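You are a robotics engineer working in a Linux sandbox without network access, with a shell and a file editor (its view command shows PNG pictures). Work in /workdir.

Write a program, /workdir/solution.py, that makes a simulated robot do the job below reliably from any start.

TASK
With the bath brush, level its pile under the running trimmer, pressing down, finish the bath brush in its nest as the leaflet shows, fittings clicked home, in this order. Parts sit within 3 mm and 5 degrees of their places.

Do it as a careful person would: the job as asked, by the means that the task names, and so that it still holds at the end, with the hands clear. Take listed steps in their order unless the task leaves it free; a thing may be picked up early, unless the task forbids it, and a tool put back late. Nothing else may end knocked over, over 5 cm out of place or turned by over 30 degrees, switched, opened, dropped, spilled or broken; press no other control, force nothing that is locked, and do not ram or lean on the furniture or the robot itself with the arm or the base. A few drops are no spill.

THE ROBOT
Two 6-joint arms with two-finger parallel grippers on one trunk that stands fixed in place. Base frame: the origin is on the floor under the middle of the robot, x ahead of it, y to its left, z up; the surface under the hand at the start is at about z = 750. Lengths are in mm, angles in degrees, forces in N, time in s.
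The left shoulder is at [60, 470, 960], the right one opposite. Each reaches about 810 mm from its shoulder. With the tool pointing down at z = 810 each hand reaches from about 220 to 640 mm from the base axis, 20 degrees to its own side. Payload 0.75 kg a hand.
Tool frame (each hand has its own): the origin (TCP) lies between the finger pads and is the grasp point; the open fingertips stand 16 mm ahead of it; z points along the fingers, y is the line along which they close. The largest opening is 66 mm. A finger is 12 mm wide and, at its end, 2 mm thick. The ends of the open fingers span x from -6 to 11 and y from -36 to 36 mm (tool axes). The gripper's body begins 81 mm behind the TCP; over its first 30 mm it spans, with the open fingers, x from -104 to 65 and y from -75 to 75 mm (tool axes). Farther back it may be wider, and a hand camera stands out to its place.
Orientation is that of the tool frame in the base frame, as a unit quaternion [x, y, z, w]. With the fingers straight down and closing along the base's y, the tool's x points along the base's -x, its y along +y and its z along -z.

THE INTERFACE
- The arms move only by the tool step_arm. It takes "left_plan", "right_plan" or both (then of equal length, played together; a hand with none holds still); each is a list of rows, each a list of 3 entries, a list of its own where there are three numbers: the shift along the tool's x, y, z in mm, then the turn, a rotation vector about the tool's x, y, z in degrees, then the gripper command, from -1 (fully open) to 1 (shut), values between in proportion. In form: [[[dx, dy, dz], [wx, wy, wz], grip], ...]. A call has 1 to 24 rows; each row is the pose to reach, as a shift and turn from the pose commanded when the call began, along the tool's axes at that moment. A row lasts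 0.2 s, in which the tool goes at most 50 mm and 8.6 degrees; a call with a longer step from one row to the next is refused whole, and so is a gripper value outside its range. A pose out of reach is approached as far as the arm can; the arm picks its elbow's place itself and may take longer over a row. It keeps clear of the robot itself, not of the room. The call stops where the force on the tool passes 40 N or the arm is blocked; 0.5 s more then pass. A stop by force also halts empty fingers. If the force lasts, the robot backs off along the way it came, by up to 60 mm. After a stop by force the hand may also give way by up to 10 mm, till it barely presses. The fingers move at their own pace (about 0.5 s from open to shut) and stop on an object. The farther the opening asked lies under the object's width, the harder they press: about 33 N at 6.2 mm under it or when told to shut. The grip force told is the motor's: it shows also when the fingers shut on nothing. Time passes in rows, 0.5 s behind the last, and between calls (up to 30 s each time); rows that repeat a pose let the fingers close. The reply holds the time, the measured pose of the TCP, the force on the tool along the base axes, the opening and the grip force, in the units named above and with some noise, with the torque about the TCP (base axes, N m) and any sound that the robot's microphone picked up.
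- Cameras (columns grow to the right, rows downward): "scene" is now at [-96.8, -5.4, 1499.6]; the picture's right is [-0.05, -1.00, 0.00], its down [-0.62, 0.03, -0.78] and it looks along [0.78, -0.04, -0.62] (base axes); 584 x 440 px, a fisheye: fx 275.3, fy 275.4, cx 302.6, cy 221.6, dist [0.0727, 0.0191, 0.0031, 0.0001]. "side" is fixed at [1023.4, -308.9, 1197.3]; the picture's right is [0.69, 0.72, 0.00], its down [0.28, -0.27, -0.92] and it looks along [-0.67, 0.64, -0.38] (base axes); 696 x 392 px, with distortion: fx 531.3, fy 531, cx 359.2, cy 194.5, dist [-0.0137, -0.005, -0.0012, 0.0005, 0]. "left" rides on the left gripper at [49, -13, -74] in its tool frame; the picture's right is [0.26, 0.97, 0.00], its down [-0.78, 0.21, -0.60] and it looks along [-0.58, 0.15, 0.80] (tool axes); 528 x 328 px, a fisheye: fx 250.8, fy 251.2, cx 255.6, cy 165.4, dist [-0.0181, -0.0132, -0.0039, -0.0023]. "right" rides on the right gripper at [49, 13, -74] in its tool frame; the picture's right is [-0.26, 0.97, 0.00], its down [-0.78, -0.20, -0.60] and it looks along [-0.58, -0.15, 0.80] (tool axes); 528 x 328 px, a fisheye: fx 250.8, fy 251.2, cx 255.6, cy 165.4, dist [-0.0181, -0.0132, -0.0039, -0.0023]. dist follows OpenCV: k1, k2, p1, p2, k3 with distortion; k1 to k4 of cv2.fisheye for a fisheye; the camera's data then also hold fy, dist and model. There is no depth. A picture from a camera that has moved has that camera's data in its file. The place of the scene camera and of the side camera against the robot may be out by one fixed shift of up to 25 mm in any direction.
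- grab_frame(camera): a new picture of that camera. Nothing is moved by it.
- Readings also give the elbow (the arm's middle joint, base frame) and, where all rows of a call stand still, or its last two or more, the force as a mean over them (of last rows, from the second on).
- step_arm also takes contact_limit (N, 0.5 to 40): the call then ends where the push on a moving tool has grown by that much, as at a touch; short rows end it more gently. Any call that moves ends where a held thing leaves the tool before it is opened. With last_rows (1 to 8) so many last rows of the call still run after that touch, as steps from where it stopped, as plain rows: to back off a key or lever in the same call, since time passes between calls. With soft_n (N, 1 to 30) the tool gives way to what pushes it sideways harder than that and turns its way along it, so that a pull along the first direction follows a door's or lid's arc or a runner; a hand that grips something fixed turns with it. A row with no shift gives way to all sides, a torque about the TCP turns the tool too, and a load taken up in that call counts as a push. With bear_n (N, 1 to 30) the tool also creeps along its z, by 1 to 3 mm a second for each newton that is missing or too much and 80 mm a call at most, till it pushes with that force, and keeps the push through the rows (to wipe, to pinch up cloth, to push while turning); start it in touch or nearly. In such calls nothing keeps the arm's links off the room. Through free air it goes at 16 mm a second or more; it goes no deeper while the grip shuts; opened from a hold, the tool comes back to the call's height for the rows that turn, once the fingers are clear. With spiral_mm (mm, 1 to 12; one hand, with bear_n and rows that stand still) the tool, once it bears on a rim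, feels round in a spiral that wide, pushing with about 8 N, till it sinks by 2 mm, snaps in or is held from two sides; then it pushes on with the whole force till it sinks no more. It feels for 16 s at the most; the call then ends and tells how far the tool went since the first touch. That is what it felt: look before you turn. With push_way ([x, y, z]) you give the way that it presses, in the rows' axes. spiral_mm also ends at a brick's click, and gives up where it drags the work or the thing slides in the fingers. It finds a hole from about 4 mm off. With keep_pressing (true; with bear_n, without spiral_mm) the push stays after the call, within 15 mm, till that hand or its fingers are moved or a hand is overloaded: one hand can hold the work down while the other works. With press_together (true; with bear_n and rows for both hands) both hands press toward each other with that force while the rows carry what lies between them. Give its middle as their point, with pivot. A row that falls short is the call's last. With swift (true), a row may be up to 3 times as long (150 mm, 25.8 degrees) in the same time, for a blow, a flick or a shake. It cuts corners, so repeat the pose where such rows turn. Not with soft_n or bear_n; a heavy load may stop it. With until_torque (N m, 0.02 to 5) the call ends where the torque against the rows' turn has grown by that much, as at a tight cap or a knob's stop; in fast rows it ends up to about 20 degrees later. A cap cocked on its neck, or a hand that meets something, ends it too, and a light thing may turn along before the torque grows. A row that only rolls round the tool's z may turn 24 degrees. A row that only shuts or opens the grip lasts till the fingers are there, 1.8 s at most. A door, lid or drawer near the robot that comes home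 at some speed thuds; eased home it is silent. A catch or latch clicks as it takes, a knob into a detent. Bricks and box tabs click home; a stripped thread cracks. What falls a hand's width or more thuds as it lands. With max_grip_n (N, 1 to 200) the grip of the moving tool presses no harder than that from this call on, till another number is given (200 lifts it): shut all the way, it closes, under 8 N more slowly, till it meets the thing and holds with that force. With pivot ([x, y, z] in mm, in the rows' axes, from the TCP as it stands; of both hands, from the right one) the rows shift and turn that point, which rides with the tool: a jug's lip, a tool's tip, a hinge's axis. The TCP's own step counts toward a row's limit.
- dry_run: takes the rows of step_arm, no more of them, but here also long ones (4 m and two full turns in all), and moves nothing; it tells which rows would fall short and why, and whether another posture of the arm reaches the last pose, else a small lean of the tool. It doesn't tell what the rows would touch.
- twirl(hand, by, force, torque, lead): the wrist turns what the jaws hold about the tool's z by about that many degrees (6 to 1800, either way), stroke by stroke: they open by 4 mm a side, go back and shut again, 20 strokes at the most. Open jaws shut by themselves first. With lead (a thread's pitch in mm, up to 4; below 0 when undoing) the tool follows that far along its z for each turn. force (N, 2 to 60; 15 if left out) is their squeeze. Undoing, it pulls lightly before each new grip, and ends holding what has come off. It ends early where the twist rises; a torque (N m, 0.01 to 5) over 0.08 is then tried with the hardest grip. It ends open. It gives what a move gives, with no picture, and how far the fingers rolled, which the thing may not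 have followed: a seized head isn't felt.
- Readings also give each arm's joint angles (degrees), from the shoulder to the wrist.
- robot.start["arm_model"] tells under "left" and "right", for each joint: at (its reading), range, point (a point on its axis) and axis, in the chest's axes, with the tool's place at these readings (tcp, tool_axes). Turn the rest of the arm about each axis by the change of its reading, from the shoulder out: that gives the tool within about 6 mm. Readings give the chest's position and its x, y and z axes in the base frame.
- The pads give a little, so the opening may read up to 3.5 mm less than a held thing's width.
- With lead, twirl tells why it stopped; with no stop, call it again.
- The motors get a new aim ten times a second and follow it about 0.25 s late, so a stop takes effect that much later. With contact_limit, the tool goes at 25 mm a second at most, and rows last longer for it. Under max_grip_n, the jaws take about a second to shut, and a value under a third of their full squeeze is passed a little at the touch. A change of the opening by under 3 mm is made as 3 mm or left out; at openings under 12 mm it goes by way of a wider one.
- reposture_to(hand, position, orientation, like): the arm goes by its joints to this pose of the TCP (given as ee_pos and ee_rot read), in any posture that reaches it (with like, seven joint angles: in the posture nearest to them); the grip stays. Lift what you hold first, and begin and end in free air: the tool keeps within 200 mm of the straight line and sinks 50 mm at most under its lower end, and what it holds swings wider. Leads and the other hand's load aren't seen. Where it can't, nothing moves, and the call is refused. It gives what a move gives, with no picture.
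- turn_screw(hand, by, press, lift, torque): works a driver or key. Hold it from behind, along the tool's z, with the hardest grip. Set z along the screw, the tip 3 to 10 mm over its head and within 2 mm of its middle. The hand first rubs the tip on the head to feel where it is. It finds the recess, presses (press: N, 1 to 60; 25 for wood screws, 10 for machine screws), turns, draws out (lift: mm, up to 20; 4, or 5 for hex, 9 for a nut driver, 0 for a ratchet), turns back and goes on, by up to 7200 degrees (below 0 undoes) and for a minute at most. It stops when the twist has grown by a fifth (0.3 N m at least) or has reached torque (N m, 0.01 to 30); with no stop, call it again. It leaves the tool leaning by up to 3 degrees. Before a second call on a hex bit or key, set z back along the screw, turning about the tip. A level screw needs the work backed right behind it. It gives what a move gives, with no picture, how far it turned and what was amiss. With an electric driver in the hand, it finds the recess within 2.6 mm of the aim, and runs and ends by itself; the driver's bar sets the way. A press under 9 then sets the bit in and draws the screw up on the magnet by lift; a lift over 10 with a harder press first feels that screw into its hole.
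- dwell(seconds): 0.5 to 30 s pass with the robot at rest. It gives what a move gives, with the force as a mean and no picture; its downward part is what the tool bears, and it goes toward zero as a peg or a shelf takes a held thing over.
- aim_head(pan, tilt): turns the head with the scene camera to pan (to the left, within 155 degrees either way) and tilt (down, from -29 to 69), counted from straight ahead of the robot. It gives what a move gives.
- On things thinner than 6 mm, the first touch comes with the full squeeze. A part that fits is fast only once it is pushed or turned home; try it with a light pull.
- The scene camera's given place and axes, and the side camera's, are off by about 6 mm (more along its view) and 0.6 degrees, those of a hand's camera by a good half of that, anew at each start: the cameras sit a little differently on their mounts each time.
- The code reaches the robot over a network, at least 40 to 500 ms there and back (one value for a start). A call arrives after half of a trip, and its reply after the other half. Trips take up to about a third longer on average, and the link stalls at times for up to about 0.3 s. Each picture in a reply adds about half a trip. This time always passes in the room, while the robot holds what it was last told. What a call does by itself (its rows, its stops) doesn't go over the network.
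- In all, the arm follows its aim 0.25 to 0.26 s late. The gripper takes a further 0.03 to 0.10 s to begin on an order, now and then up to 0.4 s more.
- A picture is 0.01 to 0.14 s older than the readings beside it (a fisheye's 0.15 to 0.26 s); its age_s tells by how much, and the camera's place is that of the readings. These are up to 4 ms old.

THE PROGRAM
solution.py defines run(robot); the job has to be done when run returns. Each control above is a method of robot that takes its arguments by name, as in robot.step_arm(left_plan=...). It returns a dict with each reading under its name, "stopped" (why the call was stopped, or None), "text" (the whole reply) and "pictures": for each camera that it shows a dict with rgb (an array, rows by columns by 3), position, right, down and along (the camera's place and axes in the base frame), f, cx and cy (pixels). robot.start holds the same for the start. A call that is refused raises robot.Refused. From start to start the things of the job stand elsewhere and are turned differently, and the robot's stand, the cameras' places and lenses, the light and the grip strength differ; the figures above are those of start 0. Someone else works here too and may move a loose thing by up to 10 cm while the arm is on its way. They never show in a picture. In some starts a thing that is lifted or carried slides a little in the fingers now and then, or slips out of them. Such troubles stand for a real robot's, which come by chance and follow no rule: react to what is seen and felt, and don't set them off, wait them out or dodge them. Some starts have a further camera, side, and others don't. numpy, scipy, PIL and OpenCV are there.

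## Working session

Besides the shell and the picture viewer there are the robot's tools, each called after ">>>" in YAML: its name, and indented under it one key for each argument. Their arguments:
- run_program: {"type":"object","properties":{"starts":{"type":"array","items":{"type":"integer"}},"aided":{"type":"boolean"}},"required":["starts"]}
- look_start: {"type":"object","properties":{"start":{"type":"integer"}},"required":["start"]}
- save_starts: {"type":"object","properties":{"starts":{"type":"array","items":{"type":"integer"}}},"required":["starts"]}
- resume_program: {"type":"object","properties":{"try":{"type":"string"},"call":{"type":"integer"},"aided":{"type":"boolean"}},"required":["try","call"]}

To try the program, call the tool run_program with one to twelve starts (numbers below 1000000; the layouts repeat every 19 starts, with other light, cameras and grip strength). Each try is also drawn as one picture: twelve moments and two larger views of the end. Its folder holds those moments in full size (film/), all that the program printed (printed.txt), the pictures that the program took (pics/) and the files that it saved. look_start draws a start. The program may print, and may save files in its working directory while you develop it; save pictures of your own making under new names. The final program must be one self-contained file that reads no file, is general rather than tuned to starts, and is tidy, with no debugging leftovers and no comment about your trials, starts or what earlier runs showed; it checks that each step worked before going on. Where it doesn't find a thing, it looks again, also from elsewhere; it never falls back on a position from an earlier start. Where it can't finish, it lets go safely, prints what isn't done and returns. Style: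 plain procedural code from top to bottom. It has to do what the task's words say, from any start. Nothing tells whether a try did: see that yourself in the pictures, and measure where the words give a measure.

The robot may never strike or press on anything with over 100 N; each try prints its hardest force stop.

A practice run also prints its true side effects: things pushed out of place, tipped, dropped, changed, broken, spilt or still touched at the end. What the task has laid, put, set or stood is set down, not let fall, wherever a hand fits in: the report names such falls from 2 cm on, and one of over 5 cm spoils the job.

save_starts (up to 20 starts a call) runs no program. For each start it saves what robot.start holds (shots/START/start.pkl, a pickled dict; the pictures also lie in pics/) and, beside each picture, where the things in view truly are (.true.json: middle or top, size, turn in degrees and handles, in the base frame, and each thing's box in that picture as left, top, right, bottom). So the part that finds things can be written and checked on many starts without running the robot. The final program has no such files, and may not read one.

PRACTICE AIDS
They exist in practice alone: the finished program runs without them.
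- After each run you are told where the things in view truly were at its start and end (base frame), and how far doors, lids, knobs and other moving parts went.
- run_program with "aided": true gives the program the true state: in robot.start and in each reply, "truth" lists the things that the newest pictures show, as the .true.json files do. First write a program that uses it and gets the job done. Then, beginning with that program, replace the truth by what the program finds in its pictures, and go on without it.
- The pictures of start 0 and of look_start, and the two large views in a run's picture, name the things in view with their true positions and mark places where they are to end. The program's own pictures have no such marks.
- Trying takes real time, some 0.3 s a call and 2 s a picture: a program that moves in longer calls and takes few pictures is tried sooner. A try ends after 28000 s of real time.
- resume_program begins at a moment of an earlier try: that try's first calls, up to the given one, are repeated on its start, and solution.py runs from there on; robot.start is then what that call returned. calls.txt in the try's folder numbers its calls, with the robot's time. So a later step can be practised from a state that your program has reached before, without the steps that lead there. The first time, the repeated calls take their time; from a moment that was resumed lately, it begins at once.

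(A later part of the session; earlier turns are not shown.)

```bash
cd /workdir && cat src/p5_job.py src/dev.py build.py x4.py hd.py
```

```text
# ---------------------------------------------------------------- taking and setting down

# Where a part is held, how far up the fingers, how wide it is there, by which step the hand
# may be turned round it, and by which turn it looks the same again.
GRASP = {'brush': ((78, 0, 10), 5, 34, 180, 360), 'grip': ((0, 0, 8), 3.5, 24, 180, 180),
         'rivet': ((0, 0, 25.3), 3, 11.5, 15, 15), 'pad': ((0, 0, 15.7), 3, 19.5, 15, 15),
         'eyelet': ((0, 0, 19.9), 3, 18, 15, 15), 'loop': ((0, 0, 24.5), 6, 4.5, 180, 180)}


def across(name):
    return GRASP[kind(name)][2]


def grasp_pose(point, bite, yaw, tilt):
    return flat(*point, yaw) @ turn('Y', 180 - tilt) @ up(bite)


def hindrance(h, T, opening, faces):
    """How far each of many poses is out of reach or cramped, and its joint angles."""
    q, balls = joints_for(h, T), hand_balls(h, opening)
    balls[:, 3] += np.clip(-0.15 * balls[:, 2] - 2, -2, 12)
    return 10 * shortfall(h, q, T) + 10 * np.maximum(-clearance(h, q, balls, faces), 0), q


def awkwardness(h, T, opening, faces):
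    """How badly each of many poses suits fine work, and its joint angles."""
    cost, q = hindrance(h, T, opening, faces)
    straight = np.maximum(60 - q[:, 2], 0) ** 2 + np.maximum(35 - q[:, 4], 0) ** 2
    return cost + 180 - lean(T) + straight / 15 + abs(q[:, 3]) / 3 + abs(q[:, 5]) / 30, q


def choose(name, goal):
    """The hand and the grasp that suit both taking and putting, and that grasp as seen from the goal."""
    point, bite, _, step, alike = GRASP[kind(name)]
    yaw, tilt = grid(range(0, 360, step), range(-40, 41, 8))
    G, faces, options = grasp_pose(point, bite, yaw, tilt), obstacles(name), []
    for h in HANDS:
        (a, qa), (b, qb) = (awkwardness(h, T @ G, across(name) + 16, faces) for T in (world(name), goal))
        cost = 0.6 * a[:, None] + b + 0.08 * abs(qa[:, None] - qb).max(2) + 0.04 * abs(qa - S['q'][h]).max(1)[:, None]
        cost[(tilt[:, None] != tilt) | ((yaw[:, None] - yaw) % alike != 0)] = np.inf
        i, j = np.unravel_index(cost.argmin(), cost.shape)
        options.append((cost[i, j], h, G[i], G[j]))
    return min(options, key=lambda option: option[0])[1:]


def viewpoint(h, target, headings, slopes, distances):
    """The easiest pose from which a hand's camera looks past its fingers at a point, and its cost."""
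    way, slope, distance, roll = grid(headings, slopes, distances, range(0, 360, 15))
    T = frame(target) @ turn('ZYZ', way, 90 + slope, roll) @ up(-distance) @ turn('X', -15) @ inv(local(h + ' camera'))
    q, balls = joints_for(h, T), hand_balls(h, 66)
    cost = 10 * shortfall(h, q, T) + lacking(35 - clearance(h, q, balls, obstacles()), (50 - q[:, 2]) / 3)
    cost += abs(q[:, 3]) / 5 + abs(q[:, 5]) / 20 + distance / 5
    return cost.min(), T[cost.argmin()]


def look(h, rough=None):
    if held(h):
        doubt(held(h), (0.3, 0.3, 0.3, 1, 1, 0.3))
    return fit(picture(h), rough=rough)


def spot(h, name, rough=None):
    """Make sure that a part is where it is believed to be."""
    if look(h, rough)[name] < 0.2:
        raise Lost(f'the {name} is not where it was')


def watch(h, rough=None):
    """Make sure that the hand still holds its part, and see how."""
    name = held(h)
    if not -3.8 < width(h) - across(name) < 2:
        raise Lost(f'the {name} is not in the fingers')
    look(h, rough)


def take(h, name, G, as_held=None, above=45):
    """Grasp a part at G. One that looks the same when turned counts as grasped at as_held."""
    rest(HANDS[h == 'left'])
    S['grip'][h] = 1 - (across(name) + 22) / 33
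    travel(h, up(above) @ world(name) @ G)
    spot(h, name, S['nodes'][name]['parent'])
    drive(h, line(h, up(4) @ world(name) @ G), 0.5, learn=0.4)
    spot(h, name)
    settle(h, world(name) @ G, 2 if name == 'brush' else 1.3)
    T = between(h, name) @ G
    jaws(h, 0)
    place(name, h, flat(y=-T[1, 3]) @ T @ inv(G if as_held is None else as_held), (0.6, 0.6, 0.5, 1, 1, 1))
    watch(h)


def over(h, parent, seat, by):
    """The pose of the hand that brings its part so far over a seat."""
    return up(by) @ world(parent) @ seat @ inv(local(held(h)))


def carry(h, parent, seat, by):
    lift(h, 22)
    travel(h, over(h, parent, seat, by), 0.6)
    watch(h, 'trimmer' if parent == 'trimmer' else 'board')


def aim(h, parent, seat, by, within):
    drive(h, line(h, over(h, parent, seat, by + 2)), 0.3, learn=0.4)
    watch(h)
    settle(h, over(h, parent, seat, by), within)


def let_go(h, parent, level=None, rise=25):
    """Open the fingers and lift them off. A part on a level face lies flat on it."""
    name = held(h)
    T = between(parent, name)
    if level is None:
        place(name, parent, T, (1, 1, 1, 1.5, 1.5, 1.5))
    else:
        place(name, parent, flat(*T[:2, 3], level, heading(T[:, 0])), (1.5, 1.5, 0.2, 0.2, 0.2, 1))
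    jaws(h, across(name) + 16)
    lift(h, rise)
    spot(h, name)


def set_down(h, parent, seat, force, rise=25):
    drive(h, line(h, over(h, parent, seat, 0)), 0.1, (0, 0, -force))
    let_go(h, parent, seat[2, 3], rise)


def offset(name, parent, seat):
    return gap(inv(seat) @ between(parent, name))


# ---------------------------------------------------------------- levelling the pile

STROKE = np.array([-55, -30, -5, 12, 26, 38])  # how far the middle of the head has passed the drum
TABLE_SIDES = solid(None, TABLE + (0, 0, 500), TABLE - (0, 0, 500))['planes']


def outward(parent, x, y, skew):
    """Poses of the brush on the board or the trimmer's table, with its handle to the left shoulder."""
    back = between(parent, 'left shoulder')[:, 3]
    return flat(x, y, 0, heading((back[0] - x, back[1] - y)) + skew)


def backing(T):
    """How far poses (trimmer's axes) lie inside the edge of its table."""
    return -(T[..., 3] @ TABLE_SIDES.T).max(-1)


def lacking(*amounts):
    return (np.maximum(amounts, 0) ** 2).sum(0)


def turning_place(G):
    """A free place on the board where the left hand can hold the brush from behind, at G."""
    x, y, skew = grid(np.arange(-180, 181, 10.0), np.arange(-72, 73, 9.0), range(-30, 31, 10))
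    seats = outward('board', x, y, skew)
    body = np.array([[0, 0, 4, 42]] + [[along, 0, 4, 18] for along in range(50, 190, 15)])
    room = room_round(world('board') @ seats, body, obstacles('brush', BOARD_Z + 4))
    overhang = (abs(seats @ (90, 0, 0, 1))[:, :2] - (229, 109)).max(1)
    cost = lacking(22 - room, overhang + 10) + abs(y) / 20
    for above in (0, 45):
        cramped, q = hindrance('left', up(above) @ world('board') @ seats @ G, 56, obstacles('brush'))
        cost += cramped + lacking(q[:, 2] - 135, 70 - q[:, 2]) / 20 + abs(q[:, 3]) / 10
    return seats[cost.argmin()]


def plan_stroke():
    """The grasp at the handle's end and the track of the brush with which the arm reaches far enough.

    The hand has to pass the trimmer's column, and its camera, which hangs low, the table. The
    fingertips should be over the table, so that pressing does not tip the brush.
    """
    y, bend, skew = (a[:, None] for a in grid(range(-14, 15, 7), (-14, 0, 14, 28), range(0, 17, 4)))
    y = y + bend * np.maximum(STROKE / STROKE[-1], 0) ** 1.5
    tracks = outward('trimmer', STROKE, y, skew * np.linspace(0, 1, len(STROKE)))
    balls, options = hand_balls('left', across('brush')), []
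    low, tall = obstacles('brush', TRIMMER_Z - 80), obstacles('brush', TRIMMER_Z + 12)
    for along, tilt in zip(*grid((166, 174, 182, 189), range(46, 79, 4))):
        G = grasp_pose((along, 0, 11.5), 0, 180, tilt)
        T = tracks.reshape(-1, 4, 4) @ G
        q = joints_for('left', world('trimmer') @ T)
        hand = hand_at('left', q)
        cost = 20 * shortfall('left', q, world('trimmer') @ T) + lacking(
            (20 - room_round(hand, balls, tall)) / 2, (10 - clearance('left', q, balls[:1], tall)) / 2,
            (14 - room_round(hand, balls[-1:], low)) / 1.5, 4 - room_round(hand, balls, low),
            (55 - q[:, 2]) / 3, (10 - backing(T)) / 6, abs(q[:, 3]) / 20, abs(y.ravel()) / 11)
        cost = cost.reshape(y.shape).sum(1)
        options.append((cost.min() + (along - 166) ** 2 / 8 + tilt / 2, G, tracks[cost.argmin()]))
    return min(options, key=lambda option: option[0])[1:]


def at_edge(track, along):
    """The pose before the start of a track at which that point of the brush is over the table's edge."""
    seats = track[0] @ flat(np.arange(300.0))
    return seats[backing(seats @ flat(along)) > 0][-1]


def slide(seat, G, force):
    """Slide the brush over the trimmer's table, bearing down as hard as will not tip it over the edge."""
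    force = min(force, 70 / max(5 - backing(seat @ G), 1))
    T = world('trimmer') @ seat @ G
    way = (T - world('left'))[:2, 3]
    path = np.linspace(S['q']['left'], joints_for('left', T), 3)
    return drive('left', path, 0.12, np.r_[0.3 * (force + 1) * way / (norm(way) + 2), -force])


def carrying_grasp():
    """The grasp nearest to the brush's middle with which it can be laid on the trimmer's table."""
    seat = world('trimmer') @ at_edge(plan_stroke()[1], 85)
    grasps = grasp_pose((np.linspace(110, 145, 8), 0, 6.5), 0, 180, np.linspace(22, 50, 8))
    easy = joints_for('left', up(20) @ seat @ grasps)[:, 2] > 48
    return grasps[easy.argmax() if easy.any() else -1]


def to_trimmer():
    C = carrying_grasp()
    seat = turning_place(C)
    h, G, _ = choose('brush', world('board') @ seat)
    take(h, 'brush', G)
    carry(h, 'board', seat, 14)
    set_down(h, 'board', seat, 2)
    take('left', 'brush', C)
    carry('left', 'trimmer', at_edge(plan_stroke()[1], -12), 50)
    G, track = plan_stroke()
    aim('left', 'trimmer', at_edge(track, -12), 4, 4)
    aim('left', 'trimmer', at_edge(track, 85), 2, 4)
    set_down('left', 'trimmer', at_edge(track, 85), 0.5)
    return G, track


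def level_pile():
    G, track = to_trimmer()
    take('left', 'brush', G, above=25)
    S['grip']['right'] = -1.0
    travel('right', viewpoint('right', put(world('trimmer'), (-70, 0, 20)), range(50, 91, 10), (8, 14), range(260, 461, 40))[1])
    look('right', 'trimmer')
    slide(track[0], G, 0.5)
    for seat in [*track, track[-1]]:
        slide(seat, G, 5)
    look('right')
    look('left')
    for seat in track[-2::-1]:
        slide(seat, G, 5)
    slide(track[0], G, 0.5)
    slide(at_edge(track, 85), G, 0.5)
    look('right')
    watch('left')
    let_go('left', 'trimmer', 0)


def lay_in_nest():
    C = carrying_grasp()
    take('left', 'brush', C, above=25)
    seat = turning_place(C)
    carry('left', 'board', seat, 25)
    aim('left', 'board', seat, 10, 4)
    set_down('left', 'board', seat, 2)
    h, G, _ = choose('brush', world('board') @ NEST)
    take(h, 'brush', G)
    carry(h, 'board', NEST, 18)
    aim(h, 'board', NEST, 9, 1.2)
    set_down(h, 'board', NEST, 2)


# ---------------------------------------------------------------- finishing the brush

# For each fitting: what takes it, where its foot is when it is home, and how deep that is.
SEATS = {**{f'rivet {k + 2}': ('grip', flat(k * RIVET_PITCH, 0, -11.8), 22.8) for k in (-1, 0, 1)},
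         'pad': ('brush', flat(PAD_X, 0, 6.3), 11.7), 'eyelet': ('brush', flat(EYELET_X, 0, 0.7), 17.3),
         'loop': ('brush', flat(EYELET_X, 0, 9.1), 14), 'grip': ('brush', flat(GRIP_X, 0, HANDLE_TOP), 2.5)}


def feel_in(h, force):
    """Let the robot feel for the hole under the held part and sink it."""
    down = -arm(h, S['aim'][h] + misreading(h))[2, :3]
    play(h, [S['aim'][h]] * 10, bear_n=force, spiral_mm=3, push_way=down.tolist())


def click_home(h):
    q = S['q'][h]
    for force in (12, 20, 26, 32):
        if S['clicked'] or not press(h, q, force):
            break


def fit_part(name):
    parent, seat, depth = SEATS[name]
    h, G, as_held = choose(name, world(parent) @ seat)
    take(h, name, G, as_held)
    carry(h, parent, seat, depth + 14)
    S['clicked'] = False
    for _ in range(3):
        aim(h, parent, seat, depth + 2, 1.2)
        feel_in(h, 10)
        if offset(name, parent, seat)[2] < depth / 2:
            break
        lift(h, 12)
        watch(h)
    else:
        raise Trouble(f'the {name} does not go in')
    if name != 'grip':
        click_home(h)
    let_go(h, parent)
    if name != 'grip' and not S['clicked']:
        jaws(h, 0)
        top = world(parent) @ seat @ up(BULK[kind(name)][0]['v'][:, 2].max())
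        T = frame(top[:3, 3], world(h)[:3, :3])
        settle(h, up(6) @ T, 1.2)
        drive(h, line(h, up(1) @ T), 0.1, (0, 0, -3))
        click_home(h)
        lift(h, 25)


def run(robot):
    wake(robot)
    survey()
    level_pile()
    lay_in_nest()
    for name in list(LAID_OUT)[1:]:
        fit_part(name)
    for h in HANDS:
        rest(h)
# ---------------------------------------------------------------- development only
import pickle, time, traceback, base64, zlib, os
from PIL import Image
np.set_printoptions(precision=1, suppress=True, linewidth=220)
D = dict(n=0, log=[], states={}, pics={})
def say(*a): print(f"[{D['n']} {S.get('reply',{}).get('clock',0):.0f}s]", *a)
def extra(r): return ' | '.join(l[:260] for l in r['text'].split('\n') if l and not l.startswith(('left_','right_','chest','head','clock','stops so far')) and 'joints allow' not in l)
class Spy:
    def __init__(s, robot): s.r = robot; s.start = robot.start; s.Refused = robot.Refused
    def __getattr__(s, k):
        def call(**kw):
            D['states'][D['n']] = zlib.compress(pickle.dumps({a: ({x: y for x, y in b.items() if x != 'pictures'} if a == 'reply' else b) for a, b in S.items() if a != 'robot'}), 1)
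            r = getattr(s.r, k)(**kw); D['n'] += 1
            D['log'].append((D['n'], k, kw, {a: b for a, b in r.items() if a != 'pictures'}))
            if k == 'grab_frame': D['pics'][D['n']] = r['pictures'][kw['camera']]
            elif extra(r): say('   TEXT', extra(r))
            if 'truth' in r: D['truth'] = r['truth']
            return r
        return call
def overlay(pic, tag=''):
    o = outline(pic, S['shown']); off, w = edges(pic, o, 2); k = 2
    im = cv2.resize(np.ascontiguousarray(pic['rgb']), None, fx=k, fy=k, interpolation=cv2.INTER_CUBIC)
    for i, p in enumerate(o['uv']):
        cv2.circle(im, tuple(np.round(((p + .5) * k - .5) * 8).astype(int)), 7, (0, 255, 0) if abs(off[i]) < 1.3 and w[i] > .3 else (255, 0, 255), -1, cv2.LINE_AA, 3)
    Image.fromarray(im).save(f"fit{D['n']:03d}{tag}.jpg", quality=88)
_look = look
def look(h, *a, **k):
    global picture
    keep = picture
    def picture(c): D['pic'] = keep(c); return D['pic']
    try: r = _look(h, *a, **k)
    finally: picture = keep
    overlay(D['pic']); say('look', h[0], ' '.join(f"{k[0] + k[-1]}{v:.2f}" for k, v in r.items() if v > 0), ('held %s' % gap(between(held(h), h) @ turn('Y', 180))) if held(h) else '')
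    return r
def tip(h): return world(h)[:3, 3]
def Fr(h): return np.array(S['reply'][h + '_ft_force']).round().astype(int)
_drive = drive
def drive(h, path, speed=1.0, push=(0, 0, 0), **k):
    r = _drive(h, path, speed, push, **k); q = np.atleast_2d(path)[-1]
    D['log'].append((D['n'], 'drive', h, q, S['q'][h].copy(), S['aim'][h].copy(), push if any(push) else None))
    say('drive', h[0], tip(h).round().astype(int), 'miss', tip(h) - hand_at(h, q)[:3, 3], 'F', Fr(h), 'w', width(h), 'q', S['q'][h].round().astype(int), *(['push', np.array(push)] if any(push) else []))
    return r
_jaws = jaws
def jaws(h, *a, **k):
    p = tip(h); _jaws(h, *a, **k); say('jaws', a, k, width(h), S['reply'][h + '_finger_force'], 'moved', tip(h) - p)
def where(name):
    if name in SEATS: return offset(name, *SEATS[name][:2])
    return gap(between('trimmer', name)) if world(name)[2, 3] > 950 else offset(name, 'board', NEST)
def wrap(fn, info):
    f = globals()[fn]
    def g(*a, **k):
        try: r = f(*a, **k)
        except Trouble as e: say('>', fn, 'RAISED', repr(e)); raise
        say('>', fn, *info(r, *a, **k)); return r
    globals()[fn] = g
TN = {'brush': 'bath brush', 'grip': 'wooden grip', 'rivet': 'brass rivet', 'pad': 'red thumb pad', 'eyelet': 'steel eyelet', 'loop': 'white hanging loop', 'board': 'work board'}
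MID = {'brush': (77, 0, 23), 'grip': (0, 0, 5.5), 'rivet': (0, 0, 13.8), 'pad': (0, 0, 9.7), 'eyelet': (0, 0, 11.2), 'loop': (0, 0, 17.7), 'board': (0, 0, -4)}
def true(name):
    c = put(world(name), MID[kind(name)]); L = [t for t in D.get('truth', []) if t['name'] == TN[kind(name)]]
    if not L: return ''
    t = min(L, key=lambda t: norm(t['centre'] - c))
    return f"TRUE {np.array(t['centre']).astype(int)} yaw {t.get('yaw')} tilt {t.get('tilt')} est-true {c - t['centre']}"
wrap('take', lambda r, h, name, *a, **k: (h, name, 'in hand', gap(between(name, h) @ turn('Y', 180)), 'w', width(h), true(name)))
wrap('aim', lambda r, h, *a, **k: (held(h), where(held(h)), true(held(h))))
wrap('carry', lambda r, h, *a, **k: (held(h), 'in hand', gap(between(held(h), h) @ turn('Y', 180)), true(held(h))))
wrap('feel_in', lambda r, h, *a, **k: (held(h), where(held(h)), Fr(h), true(held(h))))
wrap('press', lambda r, h, q, f: (f, between('brush', h)[:3, 3], Fr(h), true(held(h)) if held(h) else ''))
wrap('slide', lambda r, seat, G, f: (seat[:2, 3], where('brush'), Fr('left'), true('brush')))
wrap('fit_part', lambda r, name: (name, 'clicked', S['clicked'], where(name), true(name)))
wrap('lay_in_nest', lambda r: (where('brush'), true('brush')))
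wrap('set_down', lambda r, *a, **k: (where('brush'), true('brush')))
wrap('plan_stroke', lambda r: (r[0][0, 3], round(180 - lean(r[0])), r[1][:, 1, 3], gap(r[1][-1])[5].round()))
wrap('turning_place', lambda r, G: (gap(r)[[0, 1, 5]], G[0, 3], joints_for('left', world('board') @ r @ G).round()))
wrap('choose', lambda r, name, goal: (name, r[0], 'tilt', round(180 - lean(r[1])), joints_for(r[0], world(name) @ r[1]).round(), joints_for(r[0], goal @ r[2]).round()))
_seek = seek
def seek(pic, name, *a, **k):
    r = _seek(pic, name, *a, **k); say('seek', name, round(r, 2), gap(world(name)) if name in S['nodes'] else None)
    if name in S['nodes']: overlay(pic)
    return r
_run = globals().get('run')
def run(robot):
    robot = Spy(robot)
    try:
        if 'STATE' in globals():
            S.update(pickle.loads(zlib.decompress(base64.b64decode(STATE))), robot=robot); D['n'] = CALL
        (globals().get('trial') or _run)(robot)
    except Exception: print(traceback.format_exc())
    pickle.dump({k: D[k] for k in ('log', 'states', 'pics')}, open('dev.pkl', 'wb'))
    print(' ' * 3000)
"""build.py [final | trial.py | -] [try call]"""
import sys,glob,pickle,base64
a=sys.argv[1:]
s=''.join(open(f).read() for f in sorted(glob.glob('/workdir/src/p[0-9]*.py')))
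if a[:1]==['final']: s=s.rstrip()+'\n'
else:
    s+='\n'+open('/workdir/src/dev.py').read()
    if a and a[0]!='-': s+=open(a[0]).read()
    if len(a)>2: s+=f"\nCALL={a[2]}\nSTATE={base64.b64encode(pickle.load(open(f'/workdir/runs/{a[1]}/dev.pkl','rb'))['states'][int(a[2])])!r}\n"
compile(s,'solution.py','exec'); open('/workdir/solution.py','w').write(s)
def trial(robot):
    wake(robot); survey(); level_pile(); lay_in_nest()
def head():
    tr=D['truth']; b=[t for t in tr if t['name']=='bath brush']
    dr=[t for t in tr if t['name']=='sanding drum']
    D['c']=np.round((world('trimmer')[:2,3]-(35,7))/50)*50+(35,7)
    if not b or 'c' not in D: return ''
    b=b[0]; return (np.array(b['centre'][:2])-D['c']-77*np.array([np.cos(b['yaw']*RAD),np.sin(b['yaw']*RAD)])), b['centre'][2], b['yaw'], b['tilt'], [tuple((t['centre'][:2]-D['c']).astype(int).tolist()) for t in tr if 'wad' in t['name'] and t['centre'][2]>950]
```

```bash
cd /workdir && ls runs; ls start0/pics; ls runs/020*/ runs/020*/film | head -80; cat shots/0/pics/000_scene.true.json | head -c 5000
```

```text
002_start1
003_start0
004_start9
005_start9
006_start9
007_start9
008_start9
009_start9
010_start0
011_start0
011_start15
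012_start0
013_start0
014_start0
015_start0
016_start10
016_start11
016_start12
016_start13
016_start15
016_start17
016_start2
016_start3
016_start4
016_start5
016_start6
016_start8
017_start10
017_start100
017_start101
017_start102
017_start103
017_start104
017_start105
017_start106
017_start107
017_start108
017_start109
017_start4
018_start9
019_start9
020_start0
020_start2
020_start5
020_start9
021_start2
022_start2
023_start2
024_start2
025_start2
026_start2
027_start2
028_start2
000_left.json
000_left.png
000_right.json
000_right.png
000_scene.json
000_scene.png
000_side.json
000_side.png
runs/020_start0/:
calls.txt
dev.pkl
film
film.png
fit022.jpg
fit026.jpg
pics
printed.txt
solution.py

runs/020_start0/film:
00_0s.png
01_7s.png
02_7s.png
03_12s.png
04_20s.png
05_20s.png
06_25s.png
07_25s.png
08_27s.png
09_33s.png
10_33s.png
11_33s.png

runs/020_start2/:
calls.txt
dev.pkl
film
film.png
fit022.jpg
fit026.jpg
fit028.jpg
fit033.jpg
fit037.jpg
fit041.jpg
fit043.jpg
fit045.jpg
fit049.jpg
fit053.jpg
fit055.jpg
fit058.jpg
fit063.jpg
fit065.jpg
fit067.jpg
fit070.jpg
fit073.jpg
fit083.jpg
fit084.jpg
fit093.jpg
fit094.jpg
fit098.jpg
fit102.jpg
fit104.jpg
pics
printed.txt
solution.py

runs/020_start2/film:
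00_0s.png
01_13s.png
02_24s.png
03_36s.png
04_52s.png
05_65s.png
06_79s.png
07_91s.png
08_111s.png
09_134s.png
10_154s.png
11_175s.png

runs/020_start5/:
calls.txt
dev.pkl
film
film.png
fit022.jpg
fit026.jpg
fit028.jpg
{"time_s": 0.0, "things": [{"name": "bath brush", "centre": [465.0, 252.0, 789.0], "size": [238.0, 84.0, 46.0], "yaw": -89.0, "tilt": 0, "foot_top_z": [766.0, 812.0], "box": [171, 271, 248, 304]}, {"name": "work board", "centre": [414.0, 163.0, 762.0], "size": [460.0, 220.0, 24.0], "yaw": -89.0, "tilt": 0, "foot_top_z": [750.0, 774.0], "box": [155, 271, 312, 344]}, {"name": "wooden grip", "centre": [362.0, 18.0, 771.0], "size": [84.0, 24.0, 11.0], "yaw": -89.0, "tilt": 0, "foot_top_z": [766.0, 777.0], "box": [268, 311, 297, 321]}, {"name": "brass rivet", "centre": [431.0, 69.0, 780.0], "size": [12.0, 12.0, 28.0], "yaw": -89.0, "tilt": 0, "foot_top_z": [766.0, 794.0]}, {"name": "brass rivet", "centre": [432.0, 19.0, 780.0], "size": [12.0, 12.0, 28.0], "yaw": -89.0, "tilt": 0, "foot_top_z": [766.0, 794.0]}, {"name": "brass rivet", "centre": [432.0, -31.0, 780.0], "size": [12.0, 12.0, 28.0], "yaw": -89.0, "tilt": 0, "foot_top_z": [766.0, 794.0]}, {"name": "red thumb pad", "centre": [486.0, 70.0, 776.0], "size": [20.0, 20.0, 20.0], "yaw": -89.0, "tilt": 0, "foot_top_z": [766.0, 786.0]}, {"name": "steel eyelet", "centre": [487.0, 20.0, 777.0], "size": [18.0, 18.0, 23.0], "yaw": -89.0, "tilt": 0, "foot_top_z": [766.0, 789.0]}, {"name": "white hanging loop", "centre": [487.0, -31.0, 784.0], "size": [23.0, 12.0, 36.0], "yaw": -89.0, "tilt": 0, "foot_top_z": [766.0, 802.0]}, {"name": "rough brush", "centre": [646.0, 331.0, 911.0], "size": [84.0, 84.0, 46.0], "yaw": 60.0, "tilt": 0, "foot_top_z": [888.0, 934.0], "box": [177, 210, 204, 236]}, {"name": "fibre wad", "centre":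 [583.0, 38.0, 754.0], "corners": [[602.0, 40.0, 753.0], [574.0, 53.0, 753.0], [564.0, 36.0, 754.0], [591.0, 23.0, 754.0]], "top_z": 761.0, "box": [272, 262, 282, 272]}, {"name": "rough brush", "centre": [644.0, 330.0, 865.0], "size": [84.0, 84.0, 46.0], "yaw": 10.0, "tilt": 0, "foot_top_z": [842.0, 888.0], "box": [180, 224, 206, 245]}, {"name": "fibre wad", "centre": [593.0, 87.0, 754.0], "corners": [[601.0, 99.0, 754.0], [584.0, 101.0, 752.0], [582.0, 79.0, 755.0], [606.0, 80.0, 754.0]], "top_z": 760.0, "box": [259, 259, 267, 268]}, {"name": "matted fibre clump", "centre": [631.0, 11.0, 757.0], "size": [54.0, 36.0, 15.0], "yaw": -90.0, "tilt": 0, "foot_top_z": [750.0, 765.0]}, {"name": "rough brush", "centre": [642.0, 329.0, 819.0], "size": [84.0, 84.0, 46.0], "yaw": -40.0, "tilt": 0, "foot_top_z": [796.0, 842.0], "box": [186, 233, 210, 256]}, {"name": "fibre wad", "centre": [643.0, -36.0, 756.0], "corners": [[655.0, -42.0, 758.0], [650.0, -26.0, 754.0], [631.0, -28.0, 756.0], [633.0, -46.0, 754.0]], "top_z": 764.0}]}
```

View /workdir/start0/pics/000_scene.png

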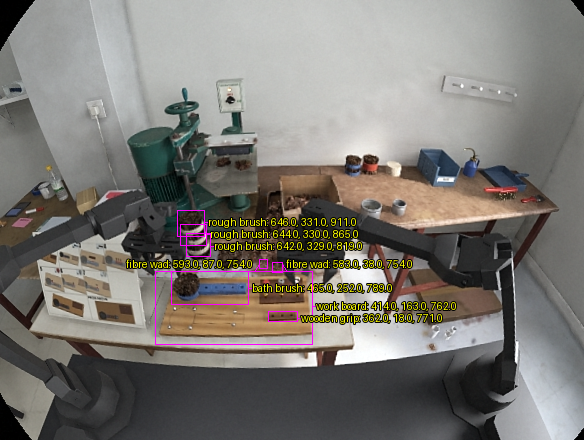

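View /workdir/start0/pics/000_side.png

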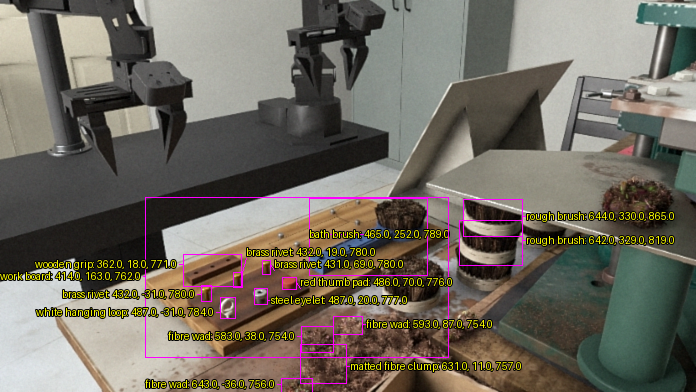

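View /workdir/runs/020_start9/film.png

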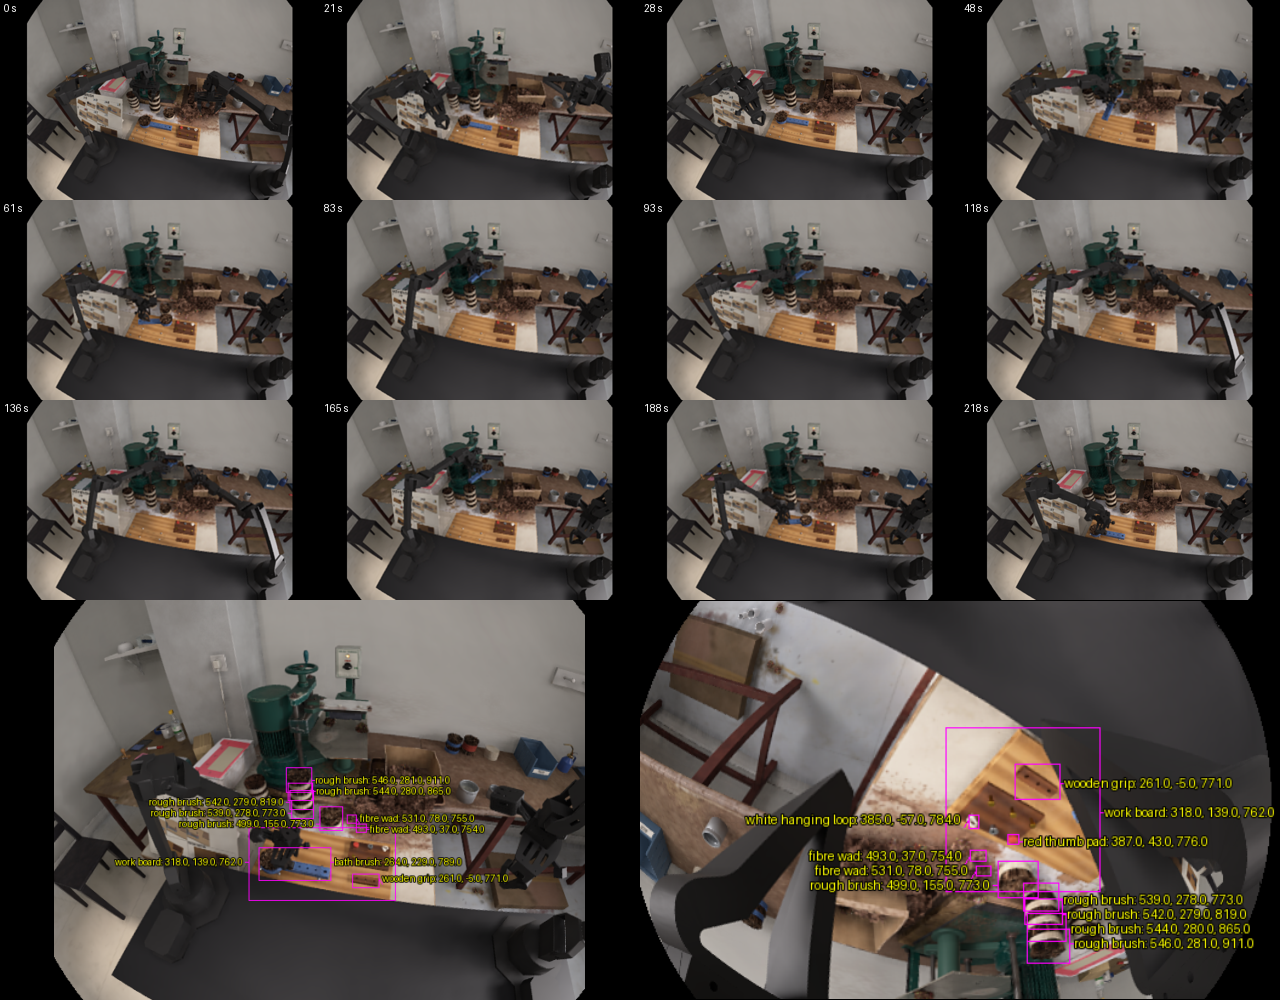

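```bash
cd /workdir && cut -c1-230 runs/020_start9/printed.txt | grep -v "drive\|jaws" | head -90; ls runs/020_start9
```

```text
[22 28s] seek board 0.61 [346.6 135.1 766.   -0.   -0.  -90.6]
[22 28s] seek trimmer 0.78 [860.  160.2 990.7  -0.4  -0.    2.4]
[22 28s] seek leaflet 0.47 [241.1 609.9 750.    0.    0.    6.2]
[24 28s] > plan_stroke 166.0 54 [0. 0. 0. 0. 0. 0.] 173.0
[24 28s] > turning_place [  10.    72.  -165.1] 110.0 [ 30.  20. 126.  43.  24. -87.]
[24 28s] > choose brush left tilt 0 [ 38.  26. 111.   2.  43. 123.] [ 41.  28. 106.   2.  45. -39.]
[26 36s] look l l-1.00 l+1.00 bd0.96 lt0.09 bh0.89 
[28 38s] look l l-1.00 l+1.00 bd0.98 lt0.17 bh0.88 
[31 41s] look l l-0.67 l+0.88 bd0.98 bh0.85 held [ 78.2  -0.2   5.6   0.4  -0.8 179.3]
[31 41s] > take left brush in hand [ 78.2  -0.2   5.6   0.4  -0.8 179.3] w 33.4 TRUE [373 226 789] yaw -90.0 tilt 0 est-true [-1.9  1.5  0.6]
[35 53s] look l l-1.00 l+0.39 bd0.78 bh0.87 held [ 78.7  -0.1   5.7   0.3  -1.2 179.4]
[35 53s] > carry brush in hand [ 78.7  -0.1   5.7   0.3  -1.2 179.4] TRUE [373 198 803] yaw 104.0 tilt 1 est-true [-3.1  3.   0.7]
[39 58s] look l l-1.00 l+0.35 bd0.82 bh0.89 et0.91 
[39 58s] > set_down [ 175.4  126.1    0.1   -0.1    0.  -165.1] TRUE [370 202 789] yaw 104.0 tilt 0 est-true [-2.6  1.7  0.2]
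[41 62s] look l l-1.00 l+0.90 bd0.79 bh0.94 et0.68 lp0.31 
[43 64s] look l l-1.00 l+0.65 bd0.76 bh0.92 r10.17 lp0.44 
[46 67s] look l l-1.00 l+0.28 bd0.75 bh0.88 lp0.38 held [ 111.7   -0.     4.6  -33.6    1.  -176.8]
[46 67s] > take left brush in hand [ 111.7   -0.     4.6  -33.6    1.  -176.8] w 33.6 TRUE [370 201 789] yaw 104.0 tilt 0 est-true [-3.4  3.   0.4]
[46 67s] > plan_stroke 166.0 54 [0. 0. 0. 0. 0. 0.] 173.0
[50 76s] look l l-0.90 l+0.64 tr0.47 bh0.80 held [ 111.7   -0.1    4.7  -33.6    1.1 -176.8]
[50 76s] > carry brush in hand [ 111.7   -0.1    4.7  -33.6    1.1 -176.8] TRUE [ 545  256 1061] yaw 157.0 tilt 2 est-true [-2.9  2.5 -0.6]
[50 76s] > plan_stroke 166.0 54 [0. 0. 0. 0. 0. 0.] 173.0
[52 79s] look l l-0.96 l+0.63 tr0.51 bh0.80 held [ 111.6   -0.1    4.7  -33.6    1.2 -176.8]
[52 79s] > aim brush [-211.2   78.1    5.3   -0.3   -0.   153.9] TRUE [ 547  257 1019] yaw 157.0 tilt 1 est-true [-3.1  2.5 -0.5]
[54 83s] look l l-0.90 l+0.75 tr0.61 bh0.81 held [ 111.6   -0.1    4.6  -33.6    1.1 -176.8]
[54 83s] > aim brush [-127.    35.7    5.1   -0.3    0.1  154.5] TRUE [ 633  217 1020] yaw 157.0 tilt 1 est-true [-3.1  2.7 -1.4]
[58 88s] look l l-1.00 l+0.67 tr0.59 bh0.86 
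[58 88s] > set_down [-128.2   33.7   -0.1   -0.2    0.   154.2] TRUE [ 633  215 1013] yaw 157.0 tilt 0 est-true [-3.8  2.6  0.3]
[60 91s] look l l-1.00 l+1.00 tr0.42 bh0.85 
[62 93s] look l l-1.00 l+0.92 tr0.36 bh0.56 
[65 96s] look l l-0.80 l+0.62 tr0.36 bh0.55 held [165.3  -0.4  10.2  81.6  -0.3 160.4]
[65 96s] > take left brush in hand [165.3  -0.4  10.2  81.6  -0.3 160.4] w 33.8 TRUE [ 634  215 1013] yaw 157.0 tilt 0 est-true [-2.9  2.   0.1]
[68 104s] look r l-0.38 l+0.25 r-0.77 r+0.67 tr0.46 bh0.27 
[69 109s] > slide [-55.   0.] [-55.7  -2.2   2.7  -0.6  -0.9 154. ] [-9  3 -2] TRUE [ 707  183 1015] yaw 157.0 tilt 1 est-true [-4.9 -1.6  0.4]
[70 111s] > slide [-55.   0.] [-55.9   5.2  -3.    0.8  -1.  154.5] [ 8 -6  3] TRUE [ 706  189 1013] yaw 157.0 tilt 0 est-true [-4.3 -0.9 -2. ]
[71 115s] > slide [-30.   0.] [-33.4  -4.   -1.8   0.4  -0.5 157.8] [-8  5  0] TRUE [ 727  177 1013] yaw 160.0 tilt 0 est-true [-4.2 -1.1 -1.4]
[72 118s] > slide [-5.  0.] [ -7.7  -1.2  -2.    0.   -0.8 162.1] [-5  3  2] TRUE [ 751  175 1013] yaw 164.0 tilt 0 est-true [-4.4 -1.  -1.8]
[73 121s] > slide [12.  0.] [  8.4  -2.5  -2.3   0.3  -0.6 165.7] [-10   6   2] TRUE [ 766  170 1013] yaw 168.0 tilt 0 est-true [-4.4 -1.3 -1.9]
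[74 124s] > slide [26.  0.] [ 23.5  -1.1  -2.8   0.4  -0.7 169.4] [-11   7   0] TRUE [ 780  167 1013] yaw 172.0 tilt 0 est-true [-4.3 -1.3 -2.3]
[75 127s] > slide [38.  0.] [ 33.5  -6.4  -3.    0.7  -0.2 172.4] [-11   8   0] TRUE [ 790  159 1013] yaw 175.0 tilt 0 est-true [-4.4 -2.  -2.4]
[76 129s] > slide [38.  0.] [ 33.8  -4.8  -2.6   0.5  -0.9 172.6] [-5  1  0] TRUE [ 790  159 1013] yaw 175.0 tilt 0 est-true [-4.2 -1.  -2.1]
[77 129s] look r l-0.60 r-0.77 r+0.86 tr0.47 bh0.27 
[78 129s] look l l-1.00 l+0.21 tr0.42 bh0.52 held [ 165.3   -0.3   10.2  -81.7    0.8 -160.1]
[79 133s] > slide [26.  0.] [ 26.7   8.4  -1.3   0.3  -1.  170.2] [11 -9  5] TRUE [ 782  177 1013] yaw 172.0 tilt 0 est-true [-4.  -2.6 -1.2]
[80 136s] > slide [12.  0.] [  9.5   1.   -2.5   0.8  -0.8 165.8] [10 -7  4] TRUE [ 767  174 1013] yaw 168.0 tilt 0 est-true [-4.8 -1.9 -1.9]
[81 138s] > slide [-5.  0.] [ -6.4   3.6  -1.5   0.3  -1.1 162.5] [10 -6  4] TRUE [ 752  181 1013] yaw 165.0 tilt 0 est-true [-4.9 -2.6 -1.3]
[82 142s] > slide [-30.   0.] [-32.5   0.9  -3.    0.9  -1.2 158.1] [ 8 -5  4] TRUE [ 728  182 1013] yaw 161.0 tilt 0 est-true [-4.9 -1.7 -2.2]
[83 146s] > slide [-55.   0.] [-58.1   0.7  -2.8   0.6  -1.1 154. ] [ 4 -3  3] TRUE [ 704  186 1013] yaw 157.0 tilt 0 est-true [-4.6 -1.9 -2.1]
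[84 147s] > slide [-55.   0.] [-55.8  -1.3   0.9  -0.3  -0.2 154. ] [-10   2  -2] TRUE [ 706  185 1014] yaw 157.0 tilt 1 est-true [-4.4 -2.5 -0.6]
[85 152s] > slide [-127.    34.9] [-128.    31.9    1.1   -0.3   -0.3  153.9] [ 8 -4 -2] TRUE [ 633  215 1014] yaw 156.0 tilt 1 est-true [-4.7 -1.9 -0.2]
[86 152s] look r l-0.62 l+0.25 r-0.77 r+0.72 tr0.50 bh0.61 
[87 152s] look l l-0.70 l+0.12 r+0.25 tr0.32 bh0.54 held [ 165.4   -0.4   10.   -82.     0.6 -160.1]
[90 156s] look l l-0.80 l+0.85 r+0.25 tr0.43 bh0.84 
[90 156s] > plan_stroke 166.0 54 [0. 0. 0. 0. 0. 0.] 173.0
[93 165s] look l l-1.00 l+0.62 tr0.54 bh0.90 
[95 167s] look l l-0.72 l+0.70 tr0.45 bh0.85 
[98 170s] look l l-0.73 l+1.00 tr0.49 bh0.85 held [ 114.4   -0.2    7.2  -41.4    0.6 -175.1]
[98 170s] > take left brush in hand [ 114.4   -0.2    7.2  -41.4    0.6 -175.1] w 33.8 TRUE [ 633  215 1013] yaw 156.0 tilt 0 est-true [-5.6 -1.  -0.8]
[98 170s] > turning_place [  10.    72.  -165.2] 115.0 [  28.   19.  129.   53.   23. -100.]
[102 182s] look l l-1.00 l+0.77 bd0.64 bh0.89 held [ 114.6    0.     7.3  -41.4    1.1 -174.9]
[102 182s] > carry brush in hand [ 114.6    0.     7.3  -41.4    1.1 -174.9] TRUE [369 199 811] yaw 103.0 tilt 1 est-true [-4.   0.5 -0.3]
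[104 184s] look l l-1.00 l+0.50 bd0.75 bh0.90 held [ 114.6    0.     7.3  -41.3    1.5 -174.8]
[104 184s] > aim brush [ 175.8  121.3    7.6   -1.4   -0.3 -165.6] TRUE [366 200 798] yaw 103.0 tilt 2 est-true [-4.1  0.6 -0.1]
[108 190s] look l l-1.00 l+0.86 bd0.79 bh0.88 lp0.44 
[108 190s] > set_down [ 175.8  122.6    0.1   -0.2    0.  -166.1] TRUE [368 201 789] yaw 103.0 tilt 0 est-true [-4.3  0.1  0.2]
[108 190s] > choose brush left tilt 0 [ 41.  28. 106.   2.  45. -40.] [ 49.  16. 128.   2.  35. 134.]
[110 193s] look l l-1.00 l+0.78 bd0.84 bh0.92 pd0.38 et0.99 
[112 196s] look l l-1.00 l+0.35 bd0.70 bh0.89 r30.25 et0.94 
[115 198s] look l l-0.90 l+0.37 bd0.80 bh0.86 et0.81 held [  78.6    0.     4.2   -0.4    1.2 -179.3]
[115 198s] > take left brush in hand [  78.6    0.     4.2   -0.4    1.2 -179.3] w 33.8 TRUE [370 201 789] yaw 103.0 tilt 0 est-true [-5.   0.   0.6]
[119 211s] look l l-0.64 l+0.75 bd0.82 bh0.86 held [  78.4    0.1    4.3   -0.1    1.9 -179.3]
[119 211s] > carry brush in hand [  78.4    0.1    4.3   -0.1    1.9 -179.3] TRUE [265 229 805] yaw -91.0 tilt 2 est-true [-3.7 -0.6  0.6]
[121 213s] look l l-0.70 l+0.75 bd0.77 bh0.84 held [  78.3    0.1    4.2   -0.1    2.2 -179.4]
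[121 213s] > aim brush [-0.3  0.3  9.9 -0.2  0.4  0.3] TRUE [264 229 797] yaw -91.0 tilt 2 est-true [-3.1 -1.1  1.4]
[125 218s] look l l-1.00 l+1.00 bd0.76 lt0.04 bh0.86 
[125 218s] > set_down [-1.2 -0.7  0.1 -0.  -0.1  0.1] TRUE [264 229 789] yaw -91.0 tilt 0 est-true [-4.4 -0.   0.2]
[125 218s] > lay_in_nest [-1.2 -0.7  0.1 -0.  -0.1  0.1] TRUE [264 229 789] yaw -91.0 tilt 0 est-true [-4.4 -0.   0.2]
                                                                                                                                                                                                                                      
calls.txt
dev.pkl
film
film.png
fit022.jpg
fit026.jpg
fit028.jpg
fit031.jpg
fit035.jpg
fit039.jpg
fit041.jpg
fit043.jpg
fit046.jpg
fit050.jpg
fit052.jpg
fit054.jpg
fit058.jpg
fit060.jpg
fit062.jpg
fit065.jpg
fit068.jpg
fit077.jpg
fit078.jpg
fit086.jpg
fit087.jpg
fit090.jpg
fit093.jpg
fit095.jpg
fit098.jpg
fit102.jpg
fit104.jpg
fit108.jpg
fit110.jpg
fit112.jpg
fit115.jpg
fit119.jpg
fit121.jpg
fit125.jpg
pics
printed.txt
solution.py
```

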